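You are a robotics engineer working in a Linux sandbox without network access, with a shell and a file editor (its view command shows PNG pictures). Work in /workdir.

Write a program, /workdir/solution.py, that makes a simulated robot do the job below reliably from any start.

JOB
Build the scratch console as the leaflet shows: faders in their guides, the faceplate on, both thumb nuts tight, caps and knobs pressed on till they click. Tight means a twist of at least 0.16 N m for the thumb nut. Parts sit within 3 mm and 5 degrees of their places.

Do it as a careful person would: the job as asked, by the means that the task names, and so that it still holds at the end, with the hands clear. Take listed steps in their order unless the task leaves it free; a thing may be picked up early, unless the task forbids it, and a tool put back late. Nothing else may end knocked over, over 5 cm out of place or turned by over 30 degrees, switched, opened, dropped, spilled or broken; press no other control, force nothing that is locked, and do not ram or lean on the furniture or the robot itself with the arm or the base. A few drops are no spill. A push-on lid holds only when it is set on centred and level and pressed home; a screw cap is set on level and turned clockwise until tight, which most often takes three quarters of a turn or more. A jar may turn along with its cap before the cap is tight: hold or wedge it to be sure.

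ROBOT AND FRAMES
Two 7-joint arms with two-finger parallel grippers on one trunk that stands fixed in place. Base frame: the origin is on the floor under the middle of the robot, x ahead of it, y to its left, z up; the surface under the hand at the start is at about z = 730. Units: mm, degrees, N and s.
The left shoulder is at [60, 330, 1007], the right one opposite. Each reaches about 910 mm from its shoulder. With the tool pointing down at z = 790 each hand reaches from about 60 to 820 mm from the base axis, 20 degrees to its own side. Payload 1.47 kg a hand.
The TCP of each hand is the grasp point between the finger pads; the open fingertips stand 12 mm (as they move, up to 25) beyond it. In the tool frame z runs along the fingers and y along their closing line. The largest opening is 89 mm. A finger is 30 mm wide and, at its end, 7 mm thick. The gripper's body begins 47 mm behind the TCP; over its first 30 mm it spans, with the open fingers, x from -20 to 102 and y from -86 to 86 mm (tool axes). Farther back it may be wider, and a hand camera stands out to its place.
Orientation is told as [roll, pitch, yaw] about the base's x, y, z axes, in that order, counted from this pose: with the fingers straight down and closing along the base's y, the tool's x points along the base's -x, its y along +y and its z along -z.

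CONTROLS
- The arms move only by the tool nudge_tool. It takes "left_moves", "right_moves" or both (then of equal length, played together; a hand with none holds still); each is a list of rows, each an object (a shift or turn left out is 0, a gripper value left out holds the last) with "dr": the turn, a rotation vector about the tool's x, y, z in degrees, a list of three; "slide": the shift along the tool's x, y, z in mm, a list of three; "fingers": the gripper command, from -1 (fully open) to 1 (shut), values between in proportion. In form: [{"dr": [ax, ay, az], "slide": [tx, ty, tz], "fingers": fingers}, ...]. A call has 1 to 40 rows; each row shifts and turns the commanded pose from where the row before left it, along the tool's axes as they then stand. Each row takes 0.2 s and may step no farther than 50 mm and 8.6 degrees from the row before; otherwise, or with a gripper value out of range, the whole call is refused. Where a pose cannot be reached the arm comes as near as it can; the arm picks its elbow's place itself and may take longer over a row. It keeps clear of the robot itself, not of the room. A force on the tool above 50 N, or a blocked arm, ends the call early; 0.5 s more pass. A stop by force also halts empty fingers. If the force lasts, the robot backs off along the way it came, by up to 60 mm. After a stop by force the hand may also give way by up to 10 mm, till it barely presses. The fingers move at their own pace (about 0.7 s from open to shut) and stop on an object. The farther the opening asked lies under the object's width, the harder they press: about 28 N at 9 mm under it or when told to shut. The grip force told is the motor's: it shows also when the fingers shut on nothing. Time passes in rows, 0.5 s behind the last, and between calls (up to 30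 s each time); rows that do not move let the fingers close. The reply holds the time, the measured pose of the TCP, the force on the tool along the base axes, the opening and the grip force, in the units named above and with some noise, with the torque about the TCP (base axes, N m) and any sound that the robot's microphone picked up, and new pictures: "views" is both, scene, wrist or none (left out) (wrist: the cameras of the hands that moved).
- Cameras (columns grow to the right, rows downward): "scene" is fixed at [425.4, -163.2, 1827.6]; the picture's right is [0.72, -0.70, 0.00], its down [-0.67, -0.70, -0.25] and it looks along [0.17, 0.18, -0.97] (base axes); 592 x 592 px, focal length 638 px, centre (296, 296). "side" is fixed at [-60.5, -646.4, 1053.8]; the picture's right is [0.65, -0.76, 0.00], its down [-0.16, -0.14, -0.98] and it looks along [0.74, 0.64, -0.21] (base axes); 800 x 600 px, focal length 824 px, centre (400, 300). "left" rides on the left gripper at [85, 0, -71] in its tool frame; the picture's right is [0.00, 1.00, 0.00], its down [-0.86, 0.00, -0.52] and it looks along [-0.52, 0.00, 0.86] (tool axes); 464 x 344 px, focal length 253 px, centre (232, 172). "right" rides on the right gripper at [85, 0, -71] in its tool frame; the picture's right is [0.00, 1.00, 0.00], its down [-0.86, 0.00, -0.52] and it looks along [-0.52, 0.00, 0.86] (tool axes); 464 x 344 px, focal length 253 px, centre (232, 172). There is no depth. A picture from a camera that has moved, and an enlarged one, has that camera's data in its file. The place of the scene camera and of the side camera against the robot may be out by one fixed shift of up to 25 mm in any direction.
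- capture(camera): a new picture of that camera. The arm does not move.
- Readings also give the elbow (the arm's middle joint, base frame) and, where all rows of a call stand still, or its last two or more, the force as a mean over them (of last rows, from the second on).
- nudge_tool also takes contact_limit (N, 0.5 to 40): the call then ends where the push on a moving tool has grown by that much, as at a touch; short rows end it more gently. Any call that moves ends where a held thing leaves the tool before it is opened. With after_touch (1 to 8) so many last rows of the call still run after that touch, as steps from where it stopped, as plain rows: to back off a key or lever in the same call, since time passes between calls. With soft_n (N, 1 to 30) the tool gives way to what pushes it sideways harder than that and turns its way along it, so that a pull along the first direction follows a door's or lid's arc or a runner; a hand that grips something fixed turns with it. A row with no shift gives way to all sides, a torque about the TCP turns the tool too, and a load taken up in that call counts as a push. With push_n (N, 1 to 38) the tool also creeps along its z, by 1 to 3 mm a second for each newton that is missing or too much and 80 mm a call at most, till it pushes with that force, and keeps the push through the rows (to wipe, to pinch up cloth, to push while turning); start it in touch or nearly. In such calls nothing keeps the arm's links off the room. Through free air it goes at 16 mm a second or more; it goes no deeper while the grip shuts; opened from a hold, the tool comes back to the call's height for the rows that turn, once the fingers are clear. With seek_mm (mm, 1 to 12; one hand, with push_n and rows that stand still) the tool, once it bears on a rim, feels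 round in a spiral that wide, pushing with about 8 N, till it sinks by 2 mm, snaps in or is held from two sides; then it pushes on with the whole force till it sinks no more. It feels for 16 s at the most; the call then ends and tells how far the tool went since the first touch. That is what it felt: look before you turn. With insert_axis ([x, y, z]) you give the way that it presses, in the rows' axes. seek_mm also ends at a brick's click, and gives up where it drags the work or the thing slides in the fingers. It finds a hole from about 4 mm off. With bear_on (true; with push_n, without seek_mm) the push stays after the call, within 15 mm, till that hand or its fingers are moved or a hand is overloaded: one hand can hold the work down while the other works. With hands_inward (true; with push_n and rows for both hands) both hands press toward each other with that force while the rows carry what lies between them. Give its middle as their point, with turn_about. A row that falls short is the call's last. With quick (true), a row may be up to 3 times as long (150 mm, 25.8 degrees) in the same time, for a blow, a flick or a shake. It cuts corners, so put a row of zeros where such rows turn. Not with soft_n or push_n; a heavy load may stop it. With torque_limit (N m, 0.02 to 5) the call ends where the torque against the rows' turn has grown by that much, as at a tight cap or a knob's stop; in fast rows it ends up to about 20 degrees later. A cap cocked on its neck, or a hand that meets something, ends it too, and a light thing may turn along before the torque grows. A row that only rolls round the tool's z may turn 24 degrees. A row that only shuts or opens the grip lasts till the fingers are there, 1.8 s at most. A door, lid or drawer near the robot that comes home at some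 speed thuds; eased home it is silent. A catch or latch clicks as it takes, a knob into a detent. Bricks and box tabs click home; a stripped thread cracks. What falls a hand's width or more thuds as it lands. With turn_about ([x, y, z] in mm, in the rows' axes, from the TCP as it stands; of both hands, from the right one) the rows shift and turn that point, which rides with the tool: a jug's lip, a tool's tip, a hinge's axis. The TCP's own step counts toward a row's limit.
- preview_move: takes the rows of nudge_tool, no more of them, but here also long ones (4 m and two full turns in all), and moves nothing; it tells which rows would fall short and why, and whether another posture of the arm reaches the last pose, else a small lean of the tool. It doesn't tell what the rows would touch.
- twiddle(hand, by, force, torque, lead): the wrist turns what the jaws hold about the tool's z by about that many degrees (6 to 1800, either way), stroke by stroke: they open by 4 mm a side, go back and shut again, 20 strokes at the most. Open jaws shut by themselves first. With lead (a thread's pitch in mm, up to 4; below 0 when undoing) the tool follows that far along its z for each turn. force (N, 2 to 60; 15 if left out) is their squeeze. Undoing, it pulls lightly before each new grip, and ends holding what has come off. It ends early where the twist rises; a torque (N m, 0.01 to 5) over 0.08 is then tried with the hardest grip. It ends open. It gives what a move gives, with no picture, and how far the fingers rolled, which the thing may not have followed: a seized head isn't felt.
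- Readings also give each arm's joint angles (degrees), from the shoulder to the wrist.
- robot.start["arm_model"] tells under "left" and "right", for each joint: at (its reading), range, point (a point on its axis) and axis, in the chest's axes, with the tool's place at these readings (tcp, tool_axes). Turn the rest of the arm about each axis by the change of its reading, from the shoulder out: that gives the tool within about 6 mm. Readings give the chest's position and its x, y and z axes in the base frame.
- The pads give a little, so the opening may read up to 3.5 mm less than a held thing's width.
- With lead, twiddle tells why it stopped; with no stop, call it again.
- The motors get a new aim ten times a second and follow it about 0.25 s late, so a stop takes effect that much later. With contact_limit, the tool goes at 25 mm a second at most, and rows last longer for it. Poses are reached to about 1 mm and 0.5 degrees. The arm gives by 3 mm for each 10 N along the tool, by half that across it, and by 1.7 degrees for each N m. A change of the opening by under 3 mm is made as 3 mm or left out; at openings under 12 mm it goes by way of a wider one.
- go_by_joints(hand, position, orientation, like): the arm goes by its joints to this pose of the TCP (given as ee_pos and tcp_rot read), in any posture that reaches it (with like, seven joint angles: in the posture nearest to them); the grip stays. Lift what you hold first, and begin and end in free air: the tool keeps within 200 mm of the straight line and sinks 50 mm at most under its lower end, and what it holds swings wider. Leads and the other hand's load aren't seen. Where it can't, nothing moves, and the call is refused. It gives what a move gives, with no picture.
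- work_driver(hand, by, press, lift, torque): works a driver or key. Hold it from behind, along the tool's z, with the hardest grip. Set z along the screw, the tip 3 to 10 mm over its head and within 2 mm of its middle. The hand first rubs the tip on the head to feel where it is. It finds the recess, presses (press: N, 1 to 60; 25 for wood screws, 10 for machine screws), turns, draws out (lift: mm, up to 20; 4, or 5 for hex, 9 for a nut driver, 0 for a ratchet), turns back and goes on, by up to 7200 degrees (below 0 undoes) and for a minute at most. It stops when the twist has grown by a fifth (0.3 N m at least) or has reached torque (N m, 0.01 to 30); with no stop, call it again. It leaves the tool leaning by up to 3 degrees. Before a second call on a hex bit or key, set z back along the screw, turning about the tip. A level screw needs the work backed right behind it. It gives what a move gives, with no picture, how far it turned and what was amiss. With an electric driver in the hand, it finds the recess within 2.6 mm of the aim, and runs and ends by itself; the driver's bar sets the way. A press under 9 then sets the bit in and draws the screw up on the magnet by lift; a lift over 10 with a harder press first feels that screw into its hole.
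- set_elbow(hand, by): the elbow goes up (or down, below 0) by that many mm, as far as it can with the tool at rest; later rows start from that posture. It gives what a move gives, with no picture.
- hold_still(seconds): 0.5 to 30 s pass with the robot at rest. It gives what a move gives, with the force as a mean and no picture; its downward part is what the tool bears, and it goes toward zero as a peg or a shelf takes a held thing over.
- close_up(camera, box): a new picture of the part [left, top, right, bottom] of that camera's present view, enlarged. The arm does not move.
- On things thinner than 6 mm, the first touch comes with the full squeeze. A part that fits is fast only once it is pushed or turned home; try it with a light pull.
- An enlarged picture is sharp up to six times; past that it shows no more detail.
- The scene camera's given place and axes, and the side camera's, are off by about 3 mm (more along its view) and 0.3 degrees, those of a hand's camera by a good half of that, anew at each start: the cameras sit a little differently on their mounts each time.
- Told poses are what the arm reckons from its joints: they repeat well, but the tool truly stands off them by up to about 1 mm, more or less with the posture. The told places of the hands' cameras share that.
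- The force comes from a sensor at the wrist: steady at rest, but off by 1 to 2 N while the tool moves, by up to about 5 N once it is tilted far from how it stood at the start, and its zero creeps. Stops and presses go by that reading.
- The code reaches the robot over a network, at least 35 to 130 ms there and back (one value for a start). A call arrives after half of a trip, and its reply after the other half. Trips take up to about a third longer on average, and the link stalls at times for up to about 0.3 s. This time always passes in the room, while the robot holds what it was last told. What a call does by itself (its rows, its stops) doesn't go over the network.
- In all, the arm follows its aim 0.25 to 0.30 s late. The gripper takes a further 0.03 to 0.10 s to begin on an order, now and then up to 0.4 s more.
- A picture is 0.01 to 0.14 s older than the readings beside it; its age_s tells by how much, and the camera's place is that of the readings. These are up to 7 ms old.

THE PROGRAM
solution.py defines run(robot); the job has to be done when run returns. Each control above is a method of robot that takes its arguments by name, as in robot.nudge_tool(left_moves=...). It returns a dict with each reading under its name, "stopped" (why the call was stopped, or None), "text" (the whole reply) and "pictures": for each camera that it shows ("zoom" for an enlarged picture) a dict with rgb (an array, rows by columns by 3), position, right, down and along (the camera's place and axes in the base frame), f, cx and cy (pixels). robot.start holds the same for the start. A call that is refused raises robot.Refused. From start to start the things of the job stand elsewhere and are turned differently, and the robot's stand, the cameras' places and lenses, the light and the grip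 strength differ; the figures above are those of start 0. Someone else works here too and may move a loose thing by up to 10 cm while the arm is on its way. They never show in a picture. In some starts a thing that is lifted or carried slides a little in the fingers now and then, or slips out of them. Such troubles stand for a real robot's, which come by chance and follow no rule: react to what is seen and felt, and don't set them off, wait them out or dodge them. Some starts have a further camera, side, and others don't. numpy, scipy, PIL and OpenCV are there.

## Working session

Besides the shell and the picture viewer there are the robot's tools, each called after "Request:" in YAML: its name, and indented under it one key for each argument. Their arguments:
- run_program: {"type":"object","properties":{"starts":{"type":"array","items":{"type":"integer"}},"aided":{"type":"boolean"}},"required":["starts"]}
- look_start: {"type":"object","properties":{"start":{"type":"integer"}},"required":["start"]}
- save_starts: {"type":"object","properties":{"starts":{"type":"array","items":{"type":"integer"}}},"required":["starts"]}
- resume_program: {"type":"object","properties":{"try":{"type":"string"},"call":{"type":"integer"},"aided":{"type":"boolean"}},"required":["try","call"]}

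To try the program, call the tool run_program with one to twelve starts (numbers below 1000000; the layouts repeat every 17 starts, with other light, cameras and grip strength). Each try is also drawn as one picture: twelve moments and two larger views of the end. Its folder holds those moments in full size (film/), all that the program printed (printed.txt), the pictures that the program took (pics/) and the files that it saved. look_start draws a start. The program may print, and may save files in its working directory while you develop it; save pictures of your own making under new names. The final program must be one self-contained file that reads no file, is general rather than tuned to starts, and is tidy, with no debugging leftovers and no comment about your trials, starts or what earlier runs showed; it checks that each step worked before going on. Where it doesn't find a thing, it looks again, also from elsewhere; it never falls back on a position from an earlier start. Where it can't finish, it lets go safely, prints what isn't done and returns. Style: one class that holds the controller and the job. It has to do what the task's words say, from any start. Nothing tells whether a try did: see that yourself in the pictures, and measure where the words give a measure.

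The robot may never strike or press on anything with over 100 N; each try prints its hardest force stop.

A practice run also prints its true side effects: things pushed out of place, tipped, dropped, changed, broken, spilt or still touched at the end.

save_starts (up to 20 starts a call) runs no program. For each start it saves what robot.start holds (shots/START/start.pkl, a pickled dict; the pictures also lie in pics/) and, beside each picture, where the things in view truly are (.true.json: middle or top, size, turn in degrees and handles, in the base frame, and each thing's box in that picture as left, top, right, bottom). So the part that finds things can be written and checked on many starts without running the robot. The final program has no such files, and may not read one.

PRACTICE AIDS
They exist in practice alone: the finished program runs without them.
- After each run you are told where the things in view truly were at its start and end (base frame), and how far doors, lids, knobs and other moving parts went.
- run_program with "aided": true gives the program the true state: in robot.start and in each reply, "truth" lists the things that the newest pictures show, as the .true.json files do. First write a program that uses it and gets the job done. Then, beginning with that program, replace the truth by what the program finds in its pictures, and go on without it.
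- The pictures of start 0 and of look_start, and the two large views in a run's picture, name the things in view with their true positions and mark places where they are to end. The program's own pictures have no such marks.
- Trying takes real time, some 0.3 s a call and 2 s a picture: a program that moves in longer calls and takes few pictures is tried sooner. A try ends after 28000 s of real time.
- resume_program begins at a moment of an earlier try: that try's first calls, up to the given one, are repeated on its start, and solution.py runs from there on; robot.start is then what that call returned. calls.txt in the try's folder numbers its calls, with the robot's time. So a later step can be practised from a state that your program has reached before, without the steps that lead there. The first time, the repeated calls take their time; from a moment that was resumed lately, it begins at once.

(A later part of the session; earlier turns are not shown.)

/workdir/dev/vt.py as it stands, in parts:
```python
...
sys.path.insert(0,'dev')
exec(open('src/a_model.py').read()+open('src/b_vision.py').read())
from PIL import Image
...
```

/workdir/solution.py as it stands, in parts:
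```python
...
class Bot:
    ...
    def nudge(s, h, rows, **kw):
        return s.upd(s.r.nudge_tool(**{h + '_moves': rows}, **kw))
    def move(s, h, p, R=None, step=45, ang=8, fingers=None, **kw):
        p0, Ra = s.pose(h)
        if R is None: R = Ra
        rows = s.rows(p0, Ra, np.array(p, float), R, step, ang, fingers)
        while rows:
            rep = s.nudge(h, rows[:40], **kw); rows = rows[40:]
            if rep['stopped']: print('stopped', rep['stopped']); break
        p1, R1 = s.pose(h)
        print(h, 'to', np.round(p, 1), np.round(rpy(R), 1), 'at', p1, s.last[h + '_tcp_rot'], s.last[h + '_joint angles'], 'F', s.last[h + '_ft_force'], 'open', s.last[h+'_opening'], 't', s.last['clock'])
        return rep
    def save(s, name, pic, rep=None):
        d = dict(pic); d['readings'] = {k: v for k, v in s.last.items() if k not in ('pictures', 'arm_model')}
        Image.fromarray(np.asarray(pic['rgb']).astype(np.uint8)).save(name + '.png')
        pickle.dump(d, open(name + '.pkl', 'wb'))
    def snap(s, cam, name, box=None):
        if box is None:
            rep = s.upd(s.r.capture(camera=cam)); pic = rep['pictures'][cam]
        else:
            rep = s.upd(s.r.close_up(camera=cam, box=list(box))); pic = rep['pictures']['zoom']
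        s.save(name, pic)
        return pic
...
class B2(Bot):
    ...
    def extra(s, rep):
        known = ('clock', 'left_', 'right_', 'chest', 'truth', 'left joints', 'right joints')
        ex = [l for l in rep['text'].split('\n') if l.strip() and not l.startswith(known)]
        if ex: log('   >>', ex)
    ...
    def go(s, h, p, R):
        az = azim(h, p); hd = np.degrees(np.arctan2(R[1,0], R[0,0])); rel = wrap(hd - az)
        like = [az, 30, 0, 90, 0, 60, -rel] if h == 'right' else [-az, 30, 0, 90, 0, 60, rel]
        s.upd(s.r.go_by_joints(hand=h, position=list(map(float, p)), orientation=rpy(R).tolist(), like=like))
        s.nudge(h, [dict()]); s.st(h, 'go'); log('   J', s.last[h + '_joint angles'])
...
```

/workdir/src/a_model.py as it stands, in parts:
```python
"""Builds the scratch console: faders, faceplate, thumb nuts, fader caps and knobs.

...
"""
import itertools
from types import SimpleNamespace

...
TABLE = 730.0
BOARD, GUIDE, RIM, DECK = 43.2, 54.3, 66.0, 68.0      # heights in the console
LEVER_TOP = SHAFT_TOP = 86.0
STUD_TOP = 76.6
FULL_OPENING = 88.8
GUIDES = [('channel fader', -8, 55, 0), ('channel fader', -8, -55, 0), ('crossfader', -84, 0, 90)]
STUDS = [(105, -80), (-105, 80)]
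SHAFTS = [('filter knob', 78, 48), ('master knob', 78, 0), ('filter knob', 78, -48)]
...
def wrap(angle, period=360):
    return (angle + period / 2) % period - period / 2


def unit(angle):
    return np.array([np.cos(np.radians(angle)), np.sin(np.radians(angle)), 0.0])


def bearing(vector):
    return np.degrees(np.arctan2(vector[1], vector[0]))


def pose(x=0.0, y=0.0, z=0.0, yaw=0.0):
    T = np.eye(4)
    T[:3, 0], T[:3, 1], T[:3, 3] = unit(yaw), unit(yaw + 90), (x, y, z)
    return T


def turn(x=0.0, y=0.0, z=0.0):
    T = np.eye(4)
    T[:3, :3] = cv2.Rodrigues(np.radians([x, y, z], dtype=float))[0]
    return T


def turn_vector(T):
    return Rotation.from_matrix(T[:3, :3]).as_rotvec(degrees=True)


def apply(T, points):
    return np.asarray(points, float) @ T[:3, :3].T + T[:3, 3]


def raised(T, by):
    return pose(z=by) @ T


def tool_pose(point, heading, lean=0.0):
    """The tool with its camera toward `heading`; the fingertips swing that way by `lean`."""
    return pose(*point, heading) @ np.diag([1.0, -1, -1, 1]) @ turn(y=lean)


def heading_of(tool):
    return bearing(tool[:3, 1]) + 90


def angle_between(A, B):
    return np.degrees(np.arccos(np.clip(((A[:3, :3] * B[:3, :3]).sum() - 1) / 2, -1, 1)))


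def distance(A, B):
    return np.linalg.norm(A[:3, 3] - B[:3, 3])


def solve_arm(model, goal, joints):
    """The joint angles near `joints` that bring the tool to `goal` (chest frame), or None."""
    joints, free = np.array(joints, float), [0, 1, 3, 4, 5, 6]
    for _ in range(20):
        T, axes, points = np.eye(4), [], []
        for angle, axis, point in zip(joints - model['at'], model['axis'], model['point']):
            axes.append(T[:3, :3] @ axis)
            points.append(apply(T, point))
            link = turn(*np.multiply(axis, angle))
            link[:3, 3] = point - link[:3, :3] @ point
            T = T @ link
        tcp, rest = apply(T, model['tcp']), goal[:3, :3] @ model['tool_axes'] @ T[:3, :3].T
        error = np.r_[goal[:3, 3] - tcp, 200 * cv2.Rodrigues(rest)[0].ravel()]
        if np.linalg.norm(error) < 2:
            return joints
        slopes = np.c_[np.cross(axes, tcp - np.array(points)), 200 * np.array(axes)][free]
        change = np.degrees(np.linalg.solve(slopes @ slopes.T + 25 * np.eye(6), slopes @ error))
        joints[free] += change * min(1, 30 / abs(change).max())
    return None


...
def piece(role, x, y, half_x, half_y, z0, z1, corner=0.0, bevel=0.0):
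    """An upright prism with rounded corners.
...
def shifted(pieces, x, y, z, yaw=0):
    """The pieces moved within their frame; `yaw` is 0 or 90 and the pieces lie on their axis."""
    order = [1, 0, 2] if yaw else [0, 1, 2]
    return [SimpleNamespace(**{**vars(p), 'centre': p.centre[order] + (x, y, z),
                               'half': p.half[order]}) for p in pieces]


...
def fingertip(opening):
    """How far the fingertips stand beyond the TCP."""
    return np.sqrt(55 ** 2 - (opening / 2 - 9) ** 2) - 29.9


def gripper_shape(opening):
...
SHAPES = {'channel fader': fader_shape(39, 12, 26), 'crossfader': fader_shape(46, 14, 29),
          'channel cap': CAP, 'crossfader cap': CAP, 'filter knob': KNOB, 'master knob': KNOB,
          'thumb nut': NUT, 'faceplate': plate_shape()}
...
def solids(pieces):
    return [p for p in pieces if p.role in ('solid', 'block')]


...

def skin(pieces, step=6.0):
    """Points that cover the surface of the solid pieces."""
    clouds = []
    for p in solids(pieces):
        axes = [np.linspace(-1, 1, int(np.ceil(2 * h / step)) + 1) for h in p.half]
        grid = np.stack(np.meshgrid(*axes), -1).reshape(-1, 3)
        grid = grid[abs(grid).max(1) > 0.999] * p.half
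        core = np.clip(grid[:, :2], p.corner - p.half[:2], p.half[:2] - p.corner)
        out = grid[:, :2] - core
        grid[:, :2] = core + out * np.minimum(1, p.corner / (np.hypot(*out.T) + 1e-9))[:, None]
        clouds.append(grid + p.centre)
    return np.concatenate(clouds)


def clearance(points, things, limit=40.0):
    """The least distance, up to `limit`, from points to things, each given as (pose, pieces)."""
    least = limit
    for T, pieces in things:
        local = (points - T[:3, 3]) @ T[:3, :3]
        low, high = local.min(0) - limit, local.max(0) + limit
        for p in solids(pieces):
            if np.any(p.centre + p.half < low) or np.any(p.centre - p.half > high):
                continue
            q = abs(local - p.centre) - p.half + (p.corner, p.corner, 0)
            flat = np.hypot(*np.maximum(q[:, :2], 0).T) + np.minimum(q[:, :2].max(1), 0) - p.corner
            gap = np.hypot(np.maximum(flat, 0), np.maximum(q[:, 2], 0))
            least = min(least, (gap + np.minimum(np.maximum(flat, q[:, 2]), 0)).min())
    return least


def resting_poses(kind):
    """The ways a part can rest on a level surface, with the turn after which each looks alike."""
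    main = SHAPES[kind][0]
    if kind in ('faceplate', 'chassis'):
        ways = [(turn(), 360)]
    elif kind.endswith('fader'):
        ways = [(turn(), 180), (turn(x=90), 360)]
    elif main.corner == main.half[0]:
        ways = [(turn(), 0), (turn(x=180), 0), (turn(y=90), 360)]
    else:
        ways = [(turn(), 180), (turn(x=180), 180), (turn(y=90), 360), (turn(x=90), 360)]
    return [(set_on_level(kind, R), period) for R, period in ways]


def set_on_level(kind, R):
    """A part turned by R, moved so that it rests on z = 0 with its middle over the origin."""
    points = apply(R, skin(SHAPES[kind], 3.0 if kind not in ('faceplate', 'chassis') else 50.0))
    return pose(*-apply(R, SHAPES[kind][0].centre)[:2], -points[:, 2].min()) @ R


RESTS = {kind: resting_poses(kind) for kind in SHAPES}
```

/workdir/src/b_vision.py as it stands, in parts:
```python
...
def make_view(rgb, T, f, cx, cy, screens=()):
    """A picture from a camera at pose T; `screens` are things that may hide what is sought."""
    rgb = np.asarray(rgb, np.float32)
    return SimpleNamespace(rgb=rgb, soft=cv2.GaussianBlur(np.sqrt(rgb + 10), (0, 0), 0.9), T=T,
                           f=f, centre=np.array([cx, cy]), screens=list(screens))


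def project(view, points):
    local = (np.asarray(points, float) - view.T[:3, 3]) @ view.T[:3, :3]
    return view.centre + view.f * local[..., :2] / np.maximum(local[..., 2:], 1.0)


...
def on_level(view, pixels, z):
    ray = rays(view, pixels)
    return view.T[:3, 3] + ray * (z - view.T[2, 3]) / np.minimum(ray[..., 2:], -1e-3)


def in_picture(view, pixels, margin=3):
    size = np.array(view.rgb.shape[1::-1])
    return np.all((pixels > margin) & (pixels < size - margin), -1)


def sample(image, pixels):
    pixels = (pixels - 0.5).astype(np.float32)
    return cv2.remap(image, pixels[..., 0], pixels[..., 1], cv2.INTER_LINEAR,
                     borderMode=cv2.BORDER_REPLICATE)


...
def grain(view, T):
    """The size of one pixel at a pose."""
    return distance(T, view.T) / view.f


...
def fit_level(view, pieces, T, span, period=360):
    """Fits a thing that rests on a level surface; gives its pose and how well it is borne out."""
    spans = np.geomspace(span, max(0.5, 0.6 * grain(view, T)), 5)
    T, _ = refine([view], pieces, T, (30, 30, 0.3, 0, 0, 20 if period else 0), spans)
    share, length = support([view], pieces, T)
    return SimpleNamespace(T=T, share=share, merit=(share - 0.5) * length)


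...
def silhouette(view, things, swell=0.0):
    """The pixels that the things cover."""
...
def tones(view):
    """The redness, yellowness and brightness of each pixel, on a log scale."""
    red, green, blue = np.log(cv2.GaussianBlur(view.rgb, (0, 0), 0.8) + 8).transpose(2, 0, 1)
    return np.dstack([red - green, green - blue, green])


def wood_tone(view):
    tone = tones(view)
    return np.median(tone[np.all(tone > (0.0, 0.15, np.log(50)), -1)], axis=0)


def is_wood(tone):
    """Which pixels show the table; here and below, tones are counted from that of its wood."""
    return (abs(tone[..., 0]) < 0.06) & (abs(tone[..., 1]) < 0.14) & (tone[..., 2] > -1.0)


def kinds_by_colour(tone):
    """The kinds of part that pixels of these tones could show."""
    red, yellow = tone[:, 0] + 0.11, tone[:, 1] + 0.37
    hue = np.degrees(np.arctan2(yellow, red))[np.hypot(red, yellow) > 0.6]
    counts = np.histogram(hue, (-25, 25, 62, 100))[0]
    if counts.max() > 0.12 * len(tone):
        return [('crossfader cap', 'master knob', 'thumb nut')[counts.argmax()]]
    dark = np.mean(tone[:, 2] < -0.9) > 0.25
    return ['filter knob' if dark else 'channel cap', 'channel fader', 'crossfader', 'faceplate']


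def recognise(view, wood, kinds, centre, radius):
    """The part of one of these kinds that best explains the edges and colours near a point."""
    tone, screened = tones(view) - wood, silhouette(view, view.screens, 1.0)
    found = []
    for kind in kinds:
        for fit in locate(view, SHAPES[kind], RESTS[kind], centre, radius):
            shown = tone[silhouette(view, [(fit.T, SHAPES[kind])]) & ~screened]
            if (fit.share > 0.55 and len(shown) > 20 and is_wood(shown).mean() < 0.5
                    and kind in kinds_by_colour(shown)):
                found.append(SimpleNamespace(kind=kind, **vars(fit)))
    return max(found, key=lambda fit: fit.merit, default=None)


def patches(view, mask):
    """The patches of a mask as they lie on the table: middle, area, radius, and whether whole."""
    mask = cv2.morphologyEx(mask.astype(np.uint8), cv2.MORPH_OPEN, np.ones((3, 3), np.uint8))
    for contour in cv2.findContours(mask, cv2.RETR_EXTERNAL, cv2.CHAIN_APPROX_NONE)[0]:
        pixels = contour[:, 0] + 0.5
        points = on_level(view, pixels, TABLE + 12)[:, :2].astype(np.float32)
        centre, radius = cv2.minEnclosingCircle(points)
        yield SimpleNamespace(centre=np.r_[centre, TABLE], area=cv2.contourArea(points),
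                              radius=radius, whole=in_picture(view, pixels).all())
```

View /workdir/tmp/m.png

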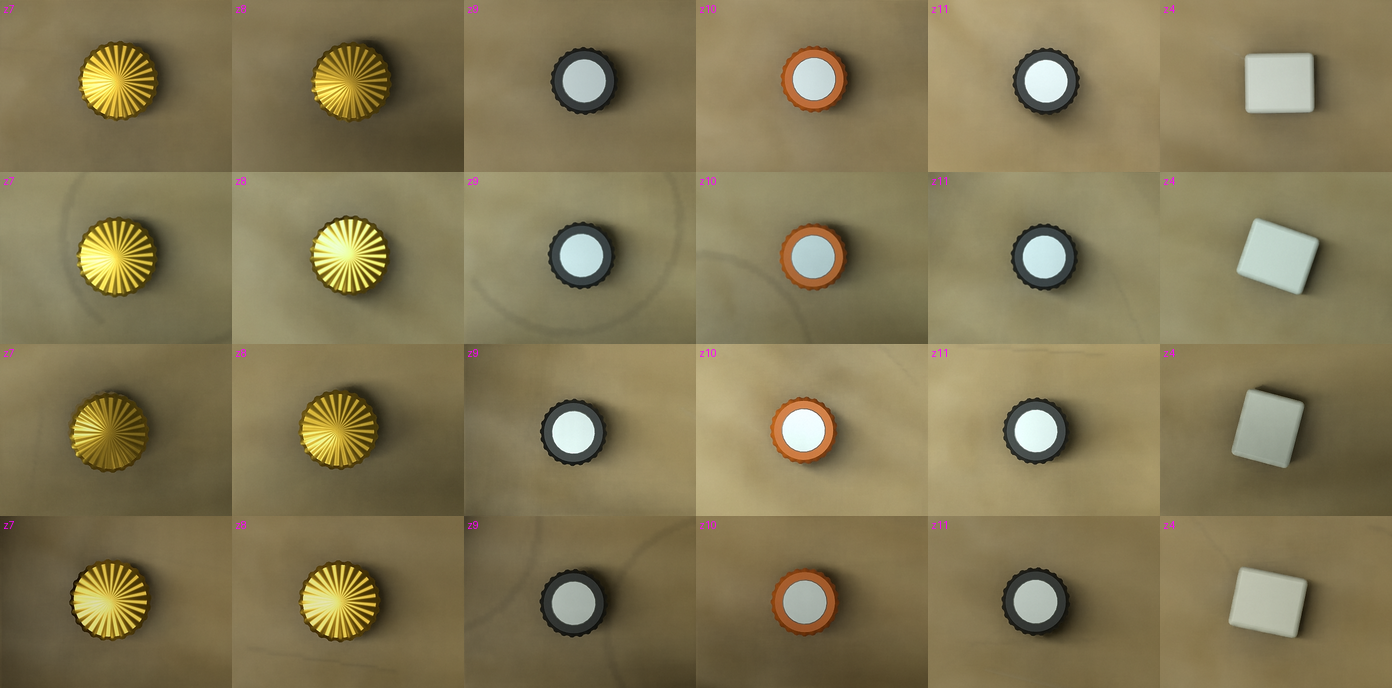

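```bash
cd /workdir && cut -c1-200 runs/009_start9/log.txt | grep -v '^   J' | sed 's/ r \[[^]]*\]//' | head -70
```

```text
   truth [([398.0, -121.0, 739.0], -134.0, 0)]
go p [398.0, -121.7, 860.1] F [-0.3, -0.1, -0.1] T [0.0, -0.05, 0.0] o 33.9 0.1 t 176.9 
move [ 398. -121.  791.] p [398.0, -120.0, 791.6] F [-0.4, 0.2, -0.1] T [-0.04, -0.07, -0.01] o 40.0 0.1 t 178.3 
move [ 398. -121.  761.] p [398.0, -120.9, 760.2] F [-0.1, -0.1, 0.0] T [0.0, -0.02, -0.01] o 40.0 0.0 t 179.9 
grip p [397.9, -120.9, 760.2] F [-0.1, 0.1, -0.1] T [-0.01, 0.01, 0.0] o 23.5 27.4 t 181.5 
move [ 398. -121.  865.] p [398.2, -120.7, 865.3] F [-0.1, -0.2, -0.8] T [0.02, -0.03, -0.02] o 23.5 28.1 t 183.5 
move [ 685.  -129.5  865. ] p [684.7, -130.7, 865.6] F [0.2, -0.1, -0.7] T [0.0, 0.02, -0.01] o 23.5 27.8 t 186.0 
move [ 685.  -129.5  848. ] p [685.4, -129.0, 847.7] F [0.0, 0.2, -0.4] T [-0.05, 0.0, 0.0] o 23.5 27.2 t 187.4 
move [ 685.  -129.5  843. ] p [685.0, -129.7, 843.0] F [-0.1, 0.2, -0.9] T [-0.04, 0.0, 0.0] o 23.5 27.9 t 188.6 
   >> ["stopped in row 3 (right hand): the force on the tool changed by as much as was asked; the commanded pose now lies on the row's line, as far along as the tool got"]
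down [ 685.  -129.5  827. ] p [684.9, -129.4, 841.0] F [-0.3, -0.1, 0.5] T [-0.04, 0.02, -0.02] o 23.5 27.9 t 190.0 STOP
still p [685.0, -129.4, 841.0] F [0.0, -0.1, 0.1] T [-0.01, 0.05, -0.02] o 23.5 27.5 t 191.2 
   truth [([685.0, -129.0, 820.0], -89.0, 0)]
   >> ['fingers rolled: 720.0', 'strokes: 7']
twiddle p [685.7, -130.1, 839.4] F [-0.2, 0.1, -0.5] T [-0.03, -0.02, 0.0] o 36.7 0.0 t 243.1 
None ['stopped', 'text', 'clock', 'chest position', 'chest axes', 'fingers rolled', 'strokes', 'truth', 'pictures']
   truth [([685.0, -130.0, 813.0], -126.0, 0)]
   >> ['fingers rolled: 720.0', 'strokes: 5']
twiddle p [685.6, -130.0, 837.5] F [0.3, 0.2, -0.3] T [-0.04, 0.04, 0.01] o 36.1 0.0 t 290.1 
None ['stopped', 'text', 'clock', 'chest position', 'chest axes', 'fingers rolled', 'strokes', 'truth', 'pictures']
   truth [([685.0, -130.0, 811.0], -126.0, 0)]
   >> ['fingers rolled: 79.0', 'strokes: 3', 'stopped: the twist at the wrist rose to the torque asked for']
twiddle p [685.6, -130.3, 837.5] F [0.4, 0.4, -0.1] T [-0.07, 0.06, 0.01] o 35.6 0.2 t 314.0 STOP
the twist at the wrist rose to the torque asked for ['stopped', 'text', 'clock', 'chest position', 'chest axes', 'fingers rolled', 'strokes', 'truth', 'pictures']
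   truth [([685.0, -130.0, 810.0], 113.0, 0)]
move [ 685.6 -130.3  897.5] p [685.3, -130.2, 897.7] F [-0.1, 0.0, -0.3] T [-0.01, -0.02, 0.0] o 36.1 0.1 t 315.8 
   truth [([449.0, -251.0, 739.0], -24.0, 0)]
go p [449.0, -251.1, 860.1] F [0.2, 0.0, -0.1] T [-0.02, 0.03, -0.01] o 36.1 0.1 t 319.0 
move [ 449. -251.  791.] p [448.2, -251.2, 790.7] F [0.2, -0.3, -0.1] T [0.04, 0.03, -0.01] o 40.0 0.0 t 320.4 
move [ 449. -251.  761.] p [449.3, -250.5, 761.4] F [0.1, -0.1, 0.0] T [0.0, 0.0, 0.01] o 40.0 0.1 t 321.8 
grip p [449.2, -251.4, 761.3] F [-0.1, 0.0, 0.0] T [-0.04, -0.03, 0.01] o 24.4 28.0 t 323.1 
move [ 449. -251.  865.] p [448.6, -250.8, 864.8] F [-0.1, 0.1, -1.0] T [-0.02, -0.02, 0.0] o 24.4 27.6 t 325.1 
move [475.   30.5 865. ] p [475.5, 31.0, 865.4] F [0.2, 0.0, -0.8] T [-0.01, 0.03, 0.0] o 24.4 27.5 t 328.7 
move [475.   30.5 848. ] p [475.0, 30.6, 851.9] F [-1.8, -2.0, 6.0] T [-0.04, 0.08, 0.01] o 24.4 27.8 t 330.1 
move [475.   30.5 843. ] p [476.5, 31.9, 849.2] F [-3.1, -2.9, 15.2] T [-0.07, 0.05, 0.05] o 24.1 27.8 t 331.3 
   >> ["stopped in row 4 (right hand): the force on the tool changed by as much as was asked; the commanded pose now lies on the row's line, as far along as the tool got"]
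down [475.   30.5 827. ] p [476.6, 32.1, 847.0] F [-0.3, 0.3, 1.7] T [0.01, 0.04, 0.0] o 23.5 27.5 t 332.7 STOP
still p [475.6, 30.8, 847.0] F [0.1, -0.6, 0.3] T [-0.04, 0.03, 0.0] o 23.5 28.1 t 333.9 
   truth [([475.0, 31.0, 829.0], 57.0, 6)]
   >> ['the right tool went since the first touch: [-2.6, 3.6, -0.1]']
seek p [473.1, 34.8, 846.8] F [0.1, -2.2, 4.2] T [-0.03, -0.01, -0.03] o 23.5 27.4 t 351.3 
   truth [([473.0, 35.0, 829.0], 57.0, 6)]
   >> ['fingers rolled: 720.0', 'strokes: 5']
twiddle p [472.0, 38.2, 850.8] F [0.1, 0.2, -0.3] T [-0.03, 0.01, -0.02] o 36.1 0.1 t 391.7 
None ['stopped', 'text', 'clock', 'chest position', 'chest axes', 'fingers rolled', 'strokes', 'truth', 'pictures']
   truth [([474.0, 36.0, 829.0], 62.0, 7)]
   >> ['fingers rolled: 720.0', 'strokes: 5']
twiddle p [470.0, 38.4, 857.3] F [0.1, 0.2, -0.2] T [-0.04, 0.01, -0.01] o 36.7 0.0 t 440.8 
None ['stopped', 'text', 'clock', 'chest position', 'chest axes', 'fingers rolled', 'strokes', 'truth', 'pictures']
   truth [([471.0, 36.0, 829.0], 56.0, 7)]
   >> ['fingers rolled: 430.0', 'strokes: 3', 'stopped: the grip shut on nothing']
twiddle p [468.9, 38.5, 862.4] F [-0.3, 0.0, 0.8] T [-0.02, -0.02, 0.0] o 0.0 22.1 t 480.0 STOP
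the grip shut on nothing ['stopped', 'text', 'clock', 'chest position', 'chest axes', 'fingers rolled', 'strokes', 'truth', 'pictures']
   truth [([469.0, 28.0, 828.0], 10.0, 5)]
   >> ['stopped in row 2 (right hand): the held thing left the tool; the commanded pose is now the measured one']
move [468.9  38.5 922.4] p [468.7, 38.9, 898.5] F [-0.4, 0.0, -0.1] T [-0.01, -0.04, 0.0] o 0.0 22.1 t 481.0 STOP
```

```bash
cd /workdir && python3 - <<'E'
b=open('src/b_vision.py').read()
b=b.replace('''    hue = np.degrees(np.arctan2(yellow, red))[np.hypot(red, yellow) > 0.6]
''','''    hue = np.degrees(np.arctan2(yellow, red))[(np.hypot(red, yellow) > 0.6) | (red > 0.35)]
''')
b=b.replace('''    dark = np.mean(tone[:, 2] < -0.9) > 0.25
    return ['filter knob' if dark else 'channel cap', 'channel fader', 'crossfader', 'faceplate']
''','''    dark, light = np.percentile(tone[:, 2], (15, 50))
    return (['channel fader', 'crossfader', 'faceplate'] + ['filter knob'] * int(dark < -0.55)
            + ['channel cap'] * int(light > -0.7))
''')
i=b.index('def patches(')
b=b[:i]+'''def patches(view, mask):
    """The patches of a mask as they lie on the table: middle, area, radius, and whether whole."""
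    mask = cv2.morphologyEx(mask.astype(np.uint8), cv2.MORPH_OPEN, np.ones((3, 3), np.uint8))
    screened = cv2.dilate(view.screened.astype(np.uint8), np.ones((5, 5), np.uint8))
    for contour in cv2.findContours(mask, cv2.RETR_EXTERNAL, cv2.CHAIN_APPROX_NONE)[0]:
        columns, rows = contour[:, 0].T
        pixels = contour[:, 0] + 0.5
        points = on_level(view, pixels, TABLE + 12)[:, :2].astype(np.float32)
        centre, radius = cv2.minEnclosingCircle(points)
        yield SimpleNamespace(
            centre=np.r_[centre, TABLE], area=cv2.contourArea(points), radius=radius,
            whole=in_picture(view, pixels).all() and not screened[rows, columns].any())


def opened(mask, size):
    kernel = np.ones((size, size), np.uint8)
    return cv2.morphologyEx(mask.astype(np.uint8), cv2.MORPH_OPEN, kernel) > 0


def largest(mask):
    """The largest connected region of a mask."""
    count, labels, stats, _ = cv2.connectedComponentsWithStats(mask.astype(np.uint8))
    return labels == 1 + stats[1:, cv2.CC_STAT_AREA].argmax() if count > 1 else mask


def map_room(views, things, behind):
    """The table's outline and the fixed things round it, from views in which wood is marked.

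    What covers the table beyond x = `behind`, and is none of the `things`, is the leaflet.
    """
    grid = np.stack(np.meshgrid(np.arange(100, 1200, 4), np.arange(-900, 900, 4), [TABLE],
                                indexing='ij'), -1)[:, :, 0]
    seen, wood = np.zeros((2,) + grid.shape[:2], bool)
    for view in views:
        pixels = project(view, grid)
        covered = view.screened | silhouette(view, things, 8.0)
        shown = in_picture(view, pixels) & (sample(covered.astype(np.float32), pixels) == 0)
        seen |= shown
        wood |= shown & (sample(view.wood.astype(np.float32), pixels) > 0.5)
    hull = cv2.convexHull(np.argwhere(opened(wood, 9))[:, ::-1].astype(np.int32))
    table = grid[hull[:, 0, 1], hull[:, 0, 0], :2].astype(np.float32)
    low, high = table.min(0), table.max(0)
    room = [(pose(z=TABLE), [piece('block', 0, 0, 3000, 3000, -100, GRAZE - MARGIN),
                             piece('block', 0, low[1] - 250, 3000, 100, 0, 1000),
                             piece('block', high[0] + 200, 0, 100, 3000, 0, 1000)])]
    inside = cv2.fillConvexPoly(np.zeros(wood.shape, np.uint8), hull, 1) > 0
    covered = largest(opened(inside & seen & ~wood & (grid[..., 0] > behind), 7))
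    columns = np.flatnonzero(covered.any(0))
    if len(columns) > 25:
        front = grid[covered.argmax(0)[columns], columns]
        depths = {yaw: front @ unit(yaw) for yaw in range(-45, 46)}
        feet = {yaw: front[depth < np.percentile(depth, 5) + 6] for yaw, depth in depths.items()}
        yaw = max(feet, key=lambda yaw: len(feet[yaw]) - 0.01 * abs(yaw))
        foot = feet[yaw]
        half = np.ptp(foot @ unit(yaw + 90)) / 2
        room.append((pose(*(foot[0] + foot[-1]) / 2, yaw) @ turn(y=17),
                     [piece('block', 60, 0, 63, max(half, 420 - half) + 5, -10, 275)]))
    return table, room
'''
b=b.replace('''    return SimpleNamespace(rgb=rgb, soft=cv2.GaussianBlur(np.sqrt(rgb + 10), (0, 0), 0.9), T=T,
                           f=f, centre=np.array([cx, cy]), screens=list(screens))
''','''    view = SimpleNamespace(rgb=rgb, soft=cv2.GaussianBlur(np.sqrt(rgb + 10), (0, 0), 0.9), T=T,
                           f=f, centre=np.array([cx, cy]), screens=list(screens))
    view.screened = silhouette(view, screens, 1.0)
    return view
''')
b=b.replace('''    tone, screened = tones(view) - wood, silhouette(view, view.screens, 1.0)
    found = []''','''    tone, found = tones(view) - wood, []''').replace("& ~screened]","& ~view.screened]")
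b=b.replace('''    mask = cv2.morphologyEx(mask.astype(np.uint8), cv2.MORPH_OPEN, np.ones((3, 3), np.uint8))
    screened''','''    mask = opened(mask, 3).astype(np.uint8)
    screened''')
open('src/b_vision.py','w').write(b)

a=open('src/a_model.py').read()
a=a.replace('''FULL_OPENING = 88.8
''','''CAP_SEAT, KNOB_SEAT = 76.0, 71.0
FULL_OPENING = 88.8
WRIST = 247.0                   # from the TCP back to the wrist
REACH = 685.0                   # from the shoulder, with the fingers straight down
MARGIN, GRAZE = 3.0, 0.7        # the least room round the hand, and under it on the table
''')
a=a.replace("import itertools\n","import functools\nimport itertools\n")
a=a.replace("axes = [np.linspace(-1, 1, int(np.ceil(2 * h / step)) + 1) for h in p.half]","axes = [np.linspace(-1, 1, min(int(np.ceil(2 * h / step)), 12) + 1) for h in p.half]")
a=a.replace("def skin(pieces, step=6.0):","def skin(pieces, step=5.0):")
i=a.index('def clearance(');j=a.index('def resting_poses')
a=a[:i]+'''@functools.cache
def gripper_skin(opening):
    return skin(gripper_shape(opening))


def clearance(points, things, limit=30.0):
    """The least distance, up to `limit`, from points to things, each given as (pose, pieces)."""
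    least = limit
    for T, pieces in things:
        local = ((points - T[:3, 3]) @ T[:3, :3]).T.copy()
        low, high = local.min(1), local.max(1)
        for p in solids(pieces):
            if np.any(p.centre + p.half < low - least) or np.any(p.centre - p.half > high + least):
                continue
            x, y, z = abs(local - p.centre[:, None]) - (p.half - (p.corner, p.corner, 0))[:, None]
            near = np.maximum(np.maximum(x, y) - p.corner, z) < least
            x, y, z = x[near], y[near], z[near]
            flat = np.hypot(x.clip(0), y.clip(0)) + np.maximum(x, y).clip(None, 0) - p.corner
            gap = np.hypot(flat.clip(0), z.clip(0)) + np.maximum(flat, z).clip(None, 0)
            least = gap.min(initial=least)
    return least


'''+a[j:]
a=a.replace("skin(SHAPES[kind], 3.0 if kind not in ('faceplate', 'chassis') else 50.0))","SKINS[kind])")
a=a.replace('''RESTS = {kind''','''def make_step(kind, x, y, yaw, seat, entry):
    """A part's place in the console; it meets its guide, stud or shaft at the height `entry`."""
    return SimpleNamespace(kind=kind, place=pose(x, y, seat, yaw), travel=entry - seat,
                           pieces=shifted(SHAPES[kind], x, y, seat, yaw))


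SKINS = {kind: skin(pieces, 3.0) for kind, pieces in SHAPES.items()}
RESTS = {kind''')
a+='''HANDLES = {kind: SHAPES[kind][:1] for kind in SHAPES}
HANDLES.update({kind: solids(SHAPES[kind]) for kind in ('channel fader', 'crossfader')},
               faceplate=SHAPES['faceplate'][1:2])
CAP_FOR = {'channel fader': 'channel cap', 'crossfader': 'crossfader cap'}
STEPS = ([make_step(*guide, BOARD, GUIDE) for guide in GUIDES]
         + [make_step('faceplate', 0, 0, 0, RIM, SHAFT_TOP)]
         + [make_step('thumb nut', x, y, 0, DECK, STUD_TOP) for x, y in STUDS]
         + [make_step(CAP_FOR[kind], *place, CAP_SEAT, LEVER_TOP) for kind, *place in GUIDES]
         + [make_step(*shaft, 0, KNOB_SEAT, SHAFT_TOP) for shaft in SHAFTS])
SMALL_KINDS = [kind for kind in SHAPES if kind not in ('faceplate', 'chassis')]
'''
open('src/a_model.py','w').write(a)
E
cat > src/c_console.py <<'E'


# ------------------------------------------------------------------------------------ the robot

def camera_pose(picture):
    T = np.eye(4)
    T[:3] = np.transpose([picture[key] for key in ('right', 'down', 'along', 'position')])
    return T


def middle(part):
    return apply(part.T, SHAPES[part.kind][0].centre)


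def upright(part):
    return part.T[2, 2] > 0.8


def lying(part):
    return abs(part.T[2, 2]) < 0.6


class Console:
    """Moves the arms, keeps a map of the table, and builds the console step by step.

    A step that goes wrong raises RuntimeError; the hand is then freed and the step begun anew.
    """

    def __init__(self, robot):
        self.robot, self.now, self.heard = robot, dict(robot.start), ''
        self.hand, self.mount, self.wood, self.calibrated = 'right', {}, {}, set()
        for hand in ('left', 'right'):
            self.mount[hand] = inv(self.tool(hand)) @ camera_pose(robot.start['pictures'][hand])
        self.chest = pose(*robot.start['chest position'])
        self.chest[:3, :3] = np.transpose(robot.start['chest axes'])
        self.table, self.room = None, []        # the table's outline, and what stands fixed
        self.console = self.home = None         # where the chassis is, and where it was found
        self.pieces = list(SHAPES['chassis'])   # the console as far as it is built
        self.parts, self.held, self.done = [], None, []

    # ---- readings and plain moves

    def command(self, control, **arguments):
        reply = getattr(self.robot, control)(**arguments)
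        self.now.update(reply)
        self.heard += ' '.join(line for line in reply['text'].splitlines() if 'heard:' in line)
        return reply

    def read(self, name):
        return self.now[f'{self.hand}_{name}']

    def tool(self, hand=None):
        roll, pitch, yaw = self.now[f'{hand or self.hand}_tcp_rot']
        return (pose(*self.now[f'{hand or self.hand}_ee_pos'], yaw) @ turn(y=pitch) @ turn(x=roll)
                @ turn(y=180))

    def nudge(self, rows, **options):
        """Plays the rows; tells whether they ended early at a touch that was asked for."""
        for first in range(0, len(rows), 40):
            moves = {f'{self.hand}_moves': rows[first:first + 40]}
            stopped = self.command('nudge_tool', **moves, **options)['stopped']
            if stopped and ('as was asked' in stopped or 'it sank' in stopped):
                return True
            if stopped:
                raise RuntimeError(stopped)
        return False

    def follow(self, poses, **options):
        steps = [inv(a) @ b for a, b in zip([self.tool()] + poses, poses)]
        rows = [{'slide': T[:3, 3].tolist(), 'dr': turn_vector(T).tolist()} for T in steps]
        return self.nudge(rows + [{}, {}], **options)

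    def line(self, goal, step=40.0):
        """Poses on the straight way from the tool to a goal."""
        start = self.tool()
        count = int(max(distance(start, goal) / step, angle_between(start, goal) / 8)) + 1
        shift, twist = goal[:3, 3] - start[:3, 3], turn_vector(inv(start) @ goal)
        return [pose(*shift * t) @ start @ turn(*twist * t)
                for t in np.arange(1, count + 1) / count]

    def feel(self, goal, step=5.0, force=4.0):
        """Goes straight to a goal; tells whether something was touched on the way."""
        return self.follow(self.line(goal, step), contact_limit=force)

    def rise(self, by):
        self.follow(self.line(raised(self.tool(), by), 20))

    def grip(self, opening):
        self.nudge([{'fingers': float(np.clip(1 - 2 * opening / FULL_OPENING, -1, 1))}, {}])

    # ---- reach and room

    def shoulder(self, hand=None):
        return apply(self.chest, self.robot.start['arm_model'][hand or self.hand]['point'][0])

    def polar(self, point, hand=None):
        """The level distance and the bearing of a point from the shoulder."""
        offset = point - self.shoulder(hand)
        return np.hypot(*offset[:2]), bearing(offset)

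    def twist(self, tool, hand=None):
        """How far the camera is turned from pointing away from the shoulder."""
        return wrap(heading_of(tool) - self.polar(apply(tool, (0, 0, -WRIST)), hand)[1])

    def posture(self, tool, hand=None):
        """Joint angles for a pose, well clear of the arm's limits, or None."""
        model = self.robot.start['arm_model'][hand or self.hand]
        radius, azimuth = self.polar(apply(tool, (0, 0, -WRIST)), hand)
        if not 230 < radius < REACH + 20:
            return None
        side = np.sign(model['axis'][0][2])
        joints = solve_arm(model, inv(self.chest) @ tool,
                           [side * azimuth, 30, 0, 90, 0, 60, -side * self.twist(tool, hand)])
        if joints is None or not (40 < joints[3] < 160 and abs(joints[4]) < 125
                                  and joints[5] > 15 and abs(joints[6]) < 158):
            return None
        return joints

    def reaches(self, tool, hand=None):
        return self.posture(tool, hand) is not None

    def obstacles(self, without=None):
        things = self.room + [(p.T, SHAPES[p.kind]) for p in self.parts if p is not without]
        return things + ([] if self.console is None else [(self.console, self.pieces)])

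    def room_for(self, tool, opening, without=None):
        return clearance(apply(tool, gripper_skin(round(opening))), self.obstacles(without))

    def room_with_load(self, tool):
        room = self.room_for(tool, self.read('opening'))
        if self.held:
            load = apply(tool @ self.held.hold, SKINS[self.held.kind])
            room = clearance(load, self.obstacles(), room)
        return room

    def on_table(self, point, margin=0.0):
        return cv2.pointPolygonTest(self.table, (float(point[0]), float(point[1])), True) > margin

    # ---- long moves

    def arc(self, start, goal, tuck):
        """Poses that swing the wrist round the shoulder, drawn in by `tuck` half way."""
        ends = [np.r_[self.polar(apply(T, (0, 0, -WRIST))), T[2, 3], self.twist(T),
                      turn_vector(inv(tool_pose((0, 0, 0), heading_of(T))) @ T)]
                for T in (start, goal)]

        def at(t):
            radius, azimuth, z, twist, *tilt = ends[0] + t * (ends[1] - ends[0])
            T = tool_pose((0, 0, z), azimuth + twist) @ turn(*tilt)
            wrist = self.shoulder() + (radius - tuck * np.sin(np.pi * t)) * unit(azimuth)
            T[:2, 3] = wrist[:2] + WRIST * T[:2, 2]
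            return T

        fine = [at(t) for t in np.linspace(0, 1, 13)]
        pace = max(max(distance(a, b) / 36, angle_between(a, b) / 7.5)
                   for a, b in zip(fine, fine[1:]))
        return [at(t) for t in np.linspace(0, 1, int(12 * pace) + 2)]

    def route(self, goal):
        """The lowest way across to above a goal that keeps well clear of everything."""
        start, best, best_room = self.tool(), None, 8.0
        lowest = min(start[2, 3], goal[2, 3])
        for tuck, level in itertools.product((0, 90), np.arange(lowest, TABLE + 380, 20)):
            ends = [raised(T, max(level - T[2, 3], 0)) for T in (start, goal)]
            poses, room = self.arc(*ends, tuck), 22.0
            for T in poses[::-1]:
                room = min(room, self.room_with_load(T)) if room > best_room else room
            if room > best_room and self.reaches(poses[-1]):
                best, best_room = poses, room
            if best_room >= 22:
                break
        if best is None:
            raise RuntimeError('no clear way for the hand')
        return best

    def swing(self, goal):
        """Goes by the joints, through free air, into the usual posture at a pose."""
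        joints = self.posture(goal)
        if joints is None:
            raise RuntimeError('a pose is out of reach')
        angles = Rotation.from_matrix((goal @ turn(y=180))[:3, :3]).as_euler('xyz', degrees=True)
        self.command('go_by_joints', hand=self.hand, position=goal[:3, 3].tolist(),
                     orientation=angles.tolist(), like=joints.tolist())

    def reset_posture(self):
        tool = self.tool()
        self.rise(max(TABLE + 220 - tool[2, 3], 0))
        azimuth = self.polar(tool[:3, 3])[1]
        point = self.shoulder() + 480 * unit(azimuth)
        self.swing(tool_pose(np.r_[point[:2], TABLE + 260], azimuth))

    def travel(self, goal):
        for attempt in range(2):
            if attempt or abs(self.read('joint angles')[2]) > 35:
                self.reset_posture()
            poses = self.route(goal)
            poses = self.line(poses[0], 25) + poses[1:]
            drop = poses[-1][2, 3] - goal[2, 3]
            self.follow(poses + [raised(goal, z) for z in np.arange(0, drop - 1, 25)[::-1]])
            if distance(self.tool(), goal) < 5 and angle_between(self.tool(), goal) < 2.5:
                return
        raise RuntimeError('the hand did not get to its goal')

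    def parking(self):
        shoulder = self.shoulder()
        point = shoulder + 400 * unit(20 * np.sign(shoulder[1]))
        return tool_pose(np.r_[point[:2], TABLE + 270], bearing(point - shoulder))

    def use(self, hand):
        if hand != self.hand:
            self.travel(self.parking())
            self.hand = hand

    # ---- looking

    def view(self, point=None, size=0.0):
        """A picture from the hand's camera; with a point, of `size` mm round it."""
        tool, wide = self.tool(), self.robot.start['pictures'][self.hand]
        camera = tool @ self.mount[self.hand]
        if point is None:
            picture = self.command('capture', camera=self.hand)['pictures'][self.hand]
        else:
            local = apply(inv(camera), point)
            frame = np.array(wide['rgb'].shape[1::-1])
            half = frame / 2 * np.clip(size * wide['f'] / max(local[2], 1) / frame[1], 1 / 6, 1)
            centre = np.clip((wide['cx'], wide['cy']) + wide['f'] * local[:2] / max(local[2], 1),
                             half, frame - half)
            box = np.r_[centre - half, centre + half].round().astype(int).tolist()
            picture = self.command('close_up', camera=self.hand, box=box)['pictures']['zoom']
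        screens = [(tool, gripper_shape(self.read('opening')))]
        if self.held:
            screens.append((tool @ self.held.hold, SHAPES[self.held.kind]))
        return make_view(picture['rgb'], camera, picture['f'], picture['cx'], picture['cy'],
                         screens)

    def aim(self, point, offsets):
        """Brings the camera to one of the offsets from a point, facing it; tells if it could."""
        options = []
        for offset, twist, lean in itertools.product(offsets, range(-120, 121, 30), (0, 15, 30, 45)):
            tool = tool_pose((0, 0, 0), self.polar(point)[1] + twist, lean)
            camera = tool @ self.mount[self.hand]
            tool[:3, 3] = point + offset - camera[:3, 3]
            across, down, depth = -np.asarray(offset) @ camera[:3, :3]
            if abs(across) < 0.55 * depth and -0.45 * depth < down < 0.1 * depth:
                options.append((np.hypot(across, down) / depth + abs(twist) / 300, tool))
        for _, tool in sorted(options, key=lambda option: option[0]):
            if self.reaches(tool) and self.room_with_load(tool) > 20:
                self.travel(tool)
                return True
        return False

    def look_down(self, x, y, height=400):
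        """A wide view from above a spot on the table, or None where the arm can't get there."""
        if self.read('opening') > 30 and not self.held:
            self.grip(20)
        spot = np.array([x, y, TABLE])
        outward = unit(self.polar(spot)[1])
        if not any(self.aim(spot, [height * (outward * slope + (0, 0, 1))])
                   for slope in (0, 0.25, -0.25, 0.55)):
            return None
        view = self.view()
        self.wood.setdefault(self.hand, wood_tone(view))
        return view

    def notice(self, view):
        """Brings the map of loose parts up to date with a wide view."""
        view.wood = is_wood(tones(view) - self.wood[self.hand])
        fixed = view.screened | silhouette(view, self.room[1:] + [(self.console, self.pieces)], 5.0)
        for part in list(self.parts):
            shape = silhouette(view, [(part.T, SHAPES[part.kind])])
            if (in_picture(view, project(view, middle(part))) and (shape & ~fixed).sum() > 40
                    and view.wood[shape & ~fixed].mean() > 0.55):
                self.parts.remove(part)
        tried = []
        while True:
            known = fixed | silhouette(view, [(p.T, SHAPES[p.kind]) for p in self.parts], 5.0)
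            fresh = [patch for patch in patches(view, ~view.wood & ~known)
                     if self.worth_a_look(view, patch)
                     and all(np.linalg.norm(patch.centre - spot) > 6 for spot in tried)]
            if not fresh:
                return
            patch = max(fresh, key=lambda patch: patch.area)
            tried.append(patch.centre)
            if patch.area > 20000:
                kinds, radius, closer = ['faceplate'], 70, view
            else:
                kinds = [k for k in SMALL_KINDS if patch.area > 700 or not k.endswith('fader')]
                radius = max(14, patch.radius - 10)
                closer = self.view(patch.centre + (0, 0, 10), 2 * patch.radius + 50)
            self.enter(recognise(closer, self.wood[self.hand], kinds, patch.centre, radius))

    def worth_a_look(self, view, patch):
        slant = np.linalg.norm(patch.centre[:2] - view.T[:2, 3]) / (view.T[2, 3] - TABLE)
        if patch.area > 20000:
            wanted = self.hand == 'left' and not self.known('faceplate') and not self.plate_on()
            return wanted and patch.area < 90000 and slant < 1
        return (patch.whole and 150 < patch.area < 7000 and patch.radius < 90 and slant < 0.9
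                and (self.table is None or self.on_table(patch.centre)))

    def enter(self, part):
        """Puts a part on the map in place of any that would overlap it."""
        if part:
            part.sure = False
            self.parts = [p for p in self.parts if p.kind == 'faceplate' != part.kind or clearance(
                apply(part.T, SKINS[part.kind]), [(p.T, SHAPES[p.kind])]) > -2] + [part]

    def known(self, kind):
        return [part for part in self.parts if part.kind == kind]

    def plate_on(self):
        return any(step.kind == 'faceplate' for step in self.done)

    def fit_console(self, view):
        """Corrects the console's pose from a view; tells whether it is about where it was."""
        T, _ = refine([view], self.pieces, self.console, (10, 10, 1, 0, 0, 5),
                      np.geomspace(7, 0.7 * grain(view, self.console), 6))
        share, length = support([view], self.pieces, T)
        if share > 0.45 and length > 150:
            self.console = T
        return self.console is T

    def find_console(self):
        """Looks for the console where it was last, then all over the table."""
        spots = [(620, 0), (600, -250), (500, 150), (420, -100)]
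        for spot in ([] if self.console is None else [self.console[:2, 3]]) + spots:
            view = self.look_down(*spot)
            if view is None:
                continue
            board = largest(opened(tones(view)[..., 0] - self.wood[self.hand][0] < -0.4, 3))
            centre, radius = np.r_[spot, TABLE], 150
            if board.sum() > 4000:
                centre = on_level(view, np.argwhere(board).mean(0)[::-1], TABLE + BOARD)
                centre[2], radius = TABLE, 90
            fit = locate(view, self.pieces, RESTS['chassis'], centre, radius)[0]
            if fit.share > 0.55 and fit.merit > 80:
                self.console = fit.T
                return
        raise RuntimeError('the chassis was not found')

    def calibrate(self):
        """Finds how the camera sits on the hand, from views of the console from several sides."""
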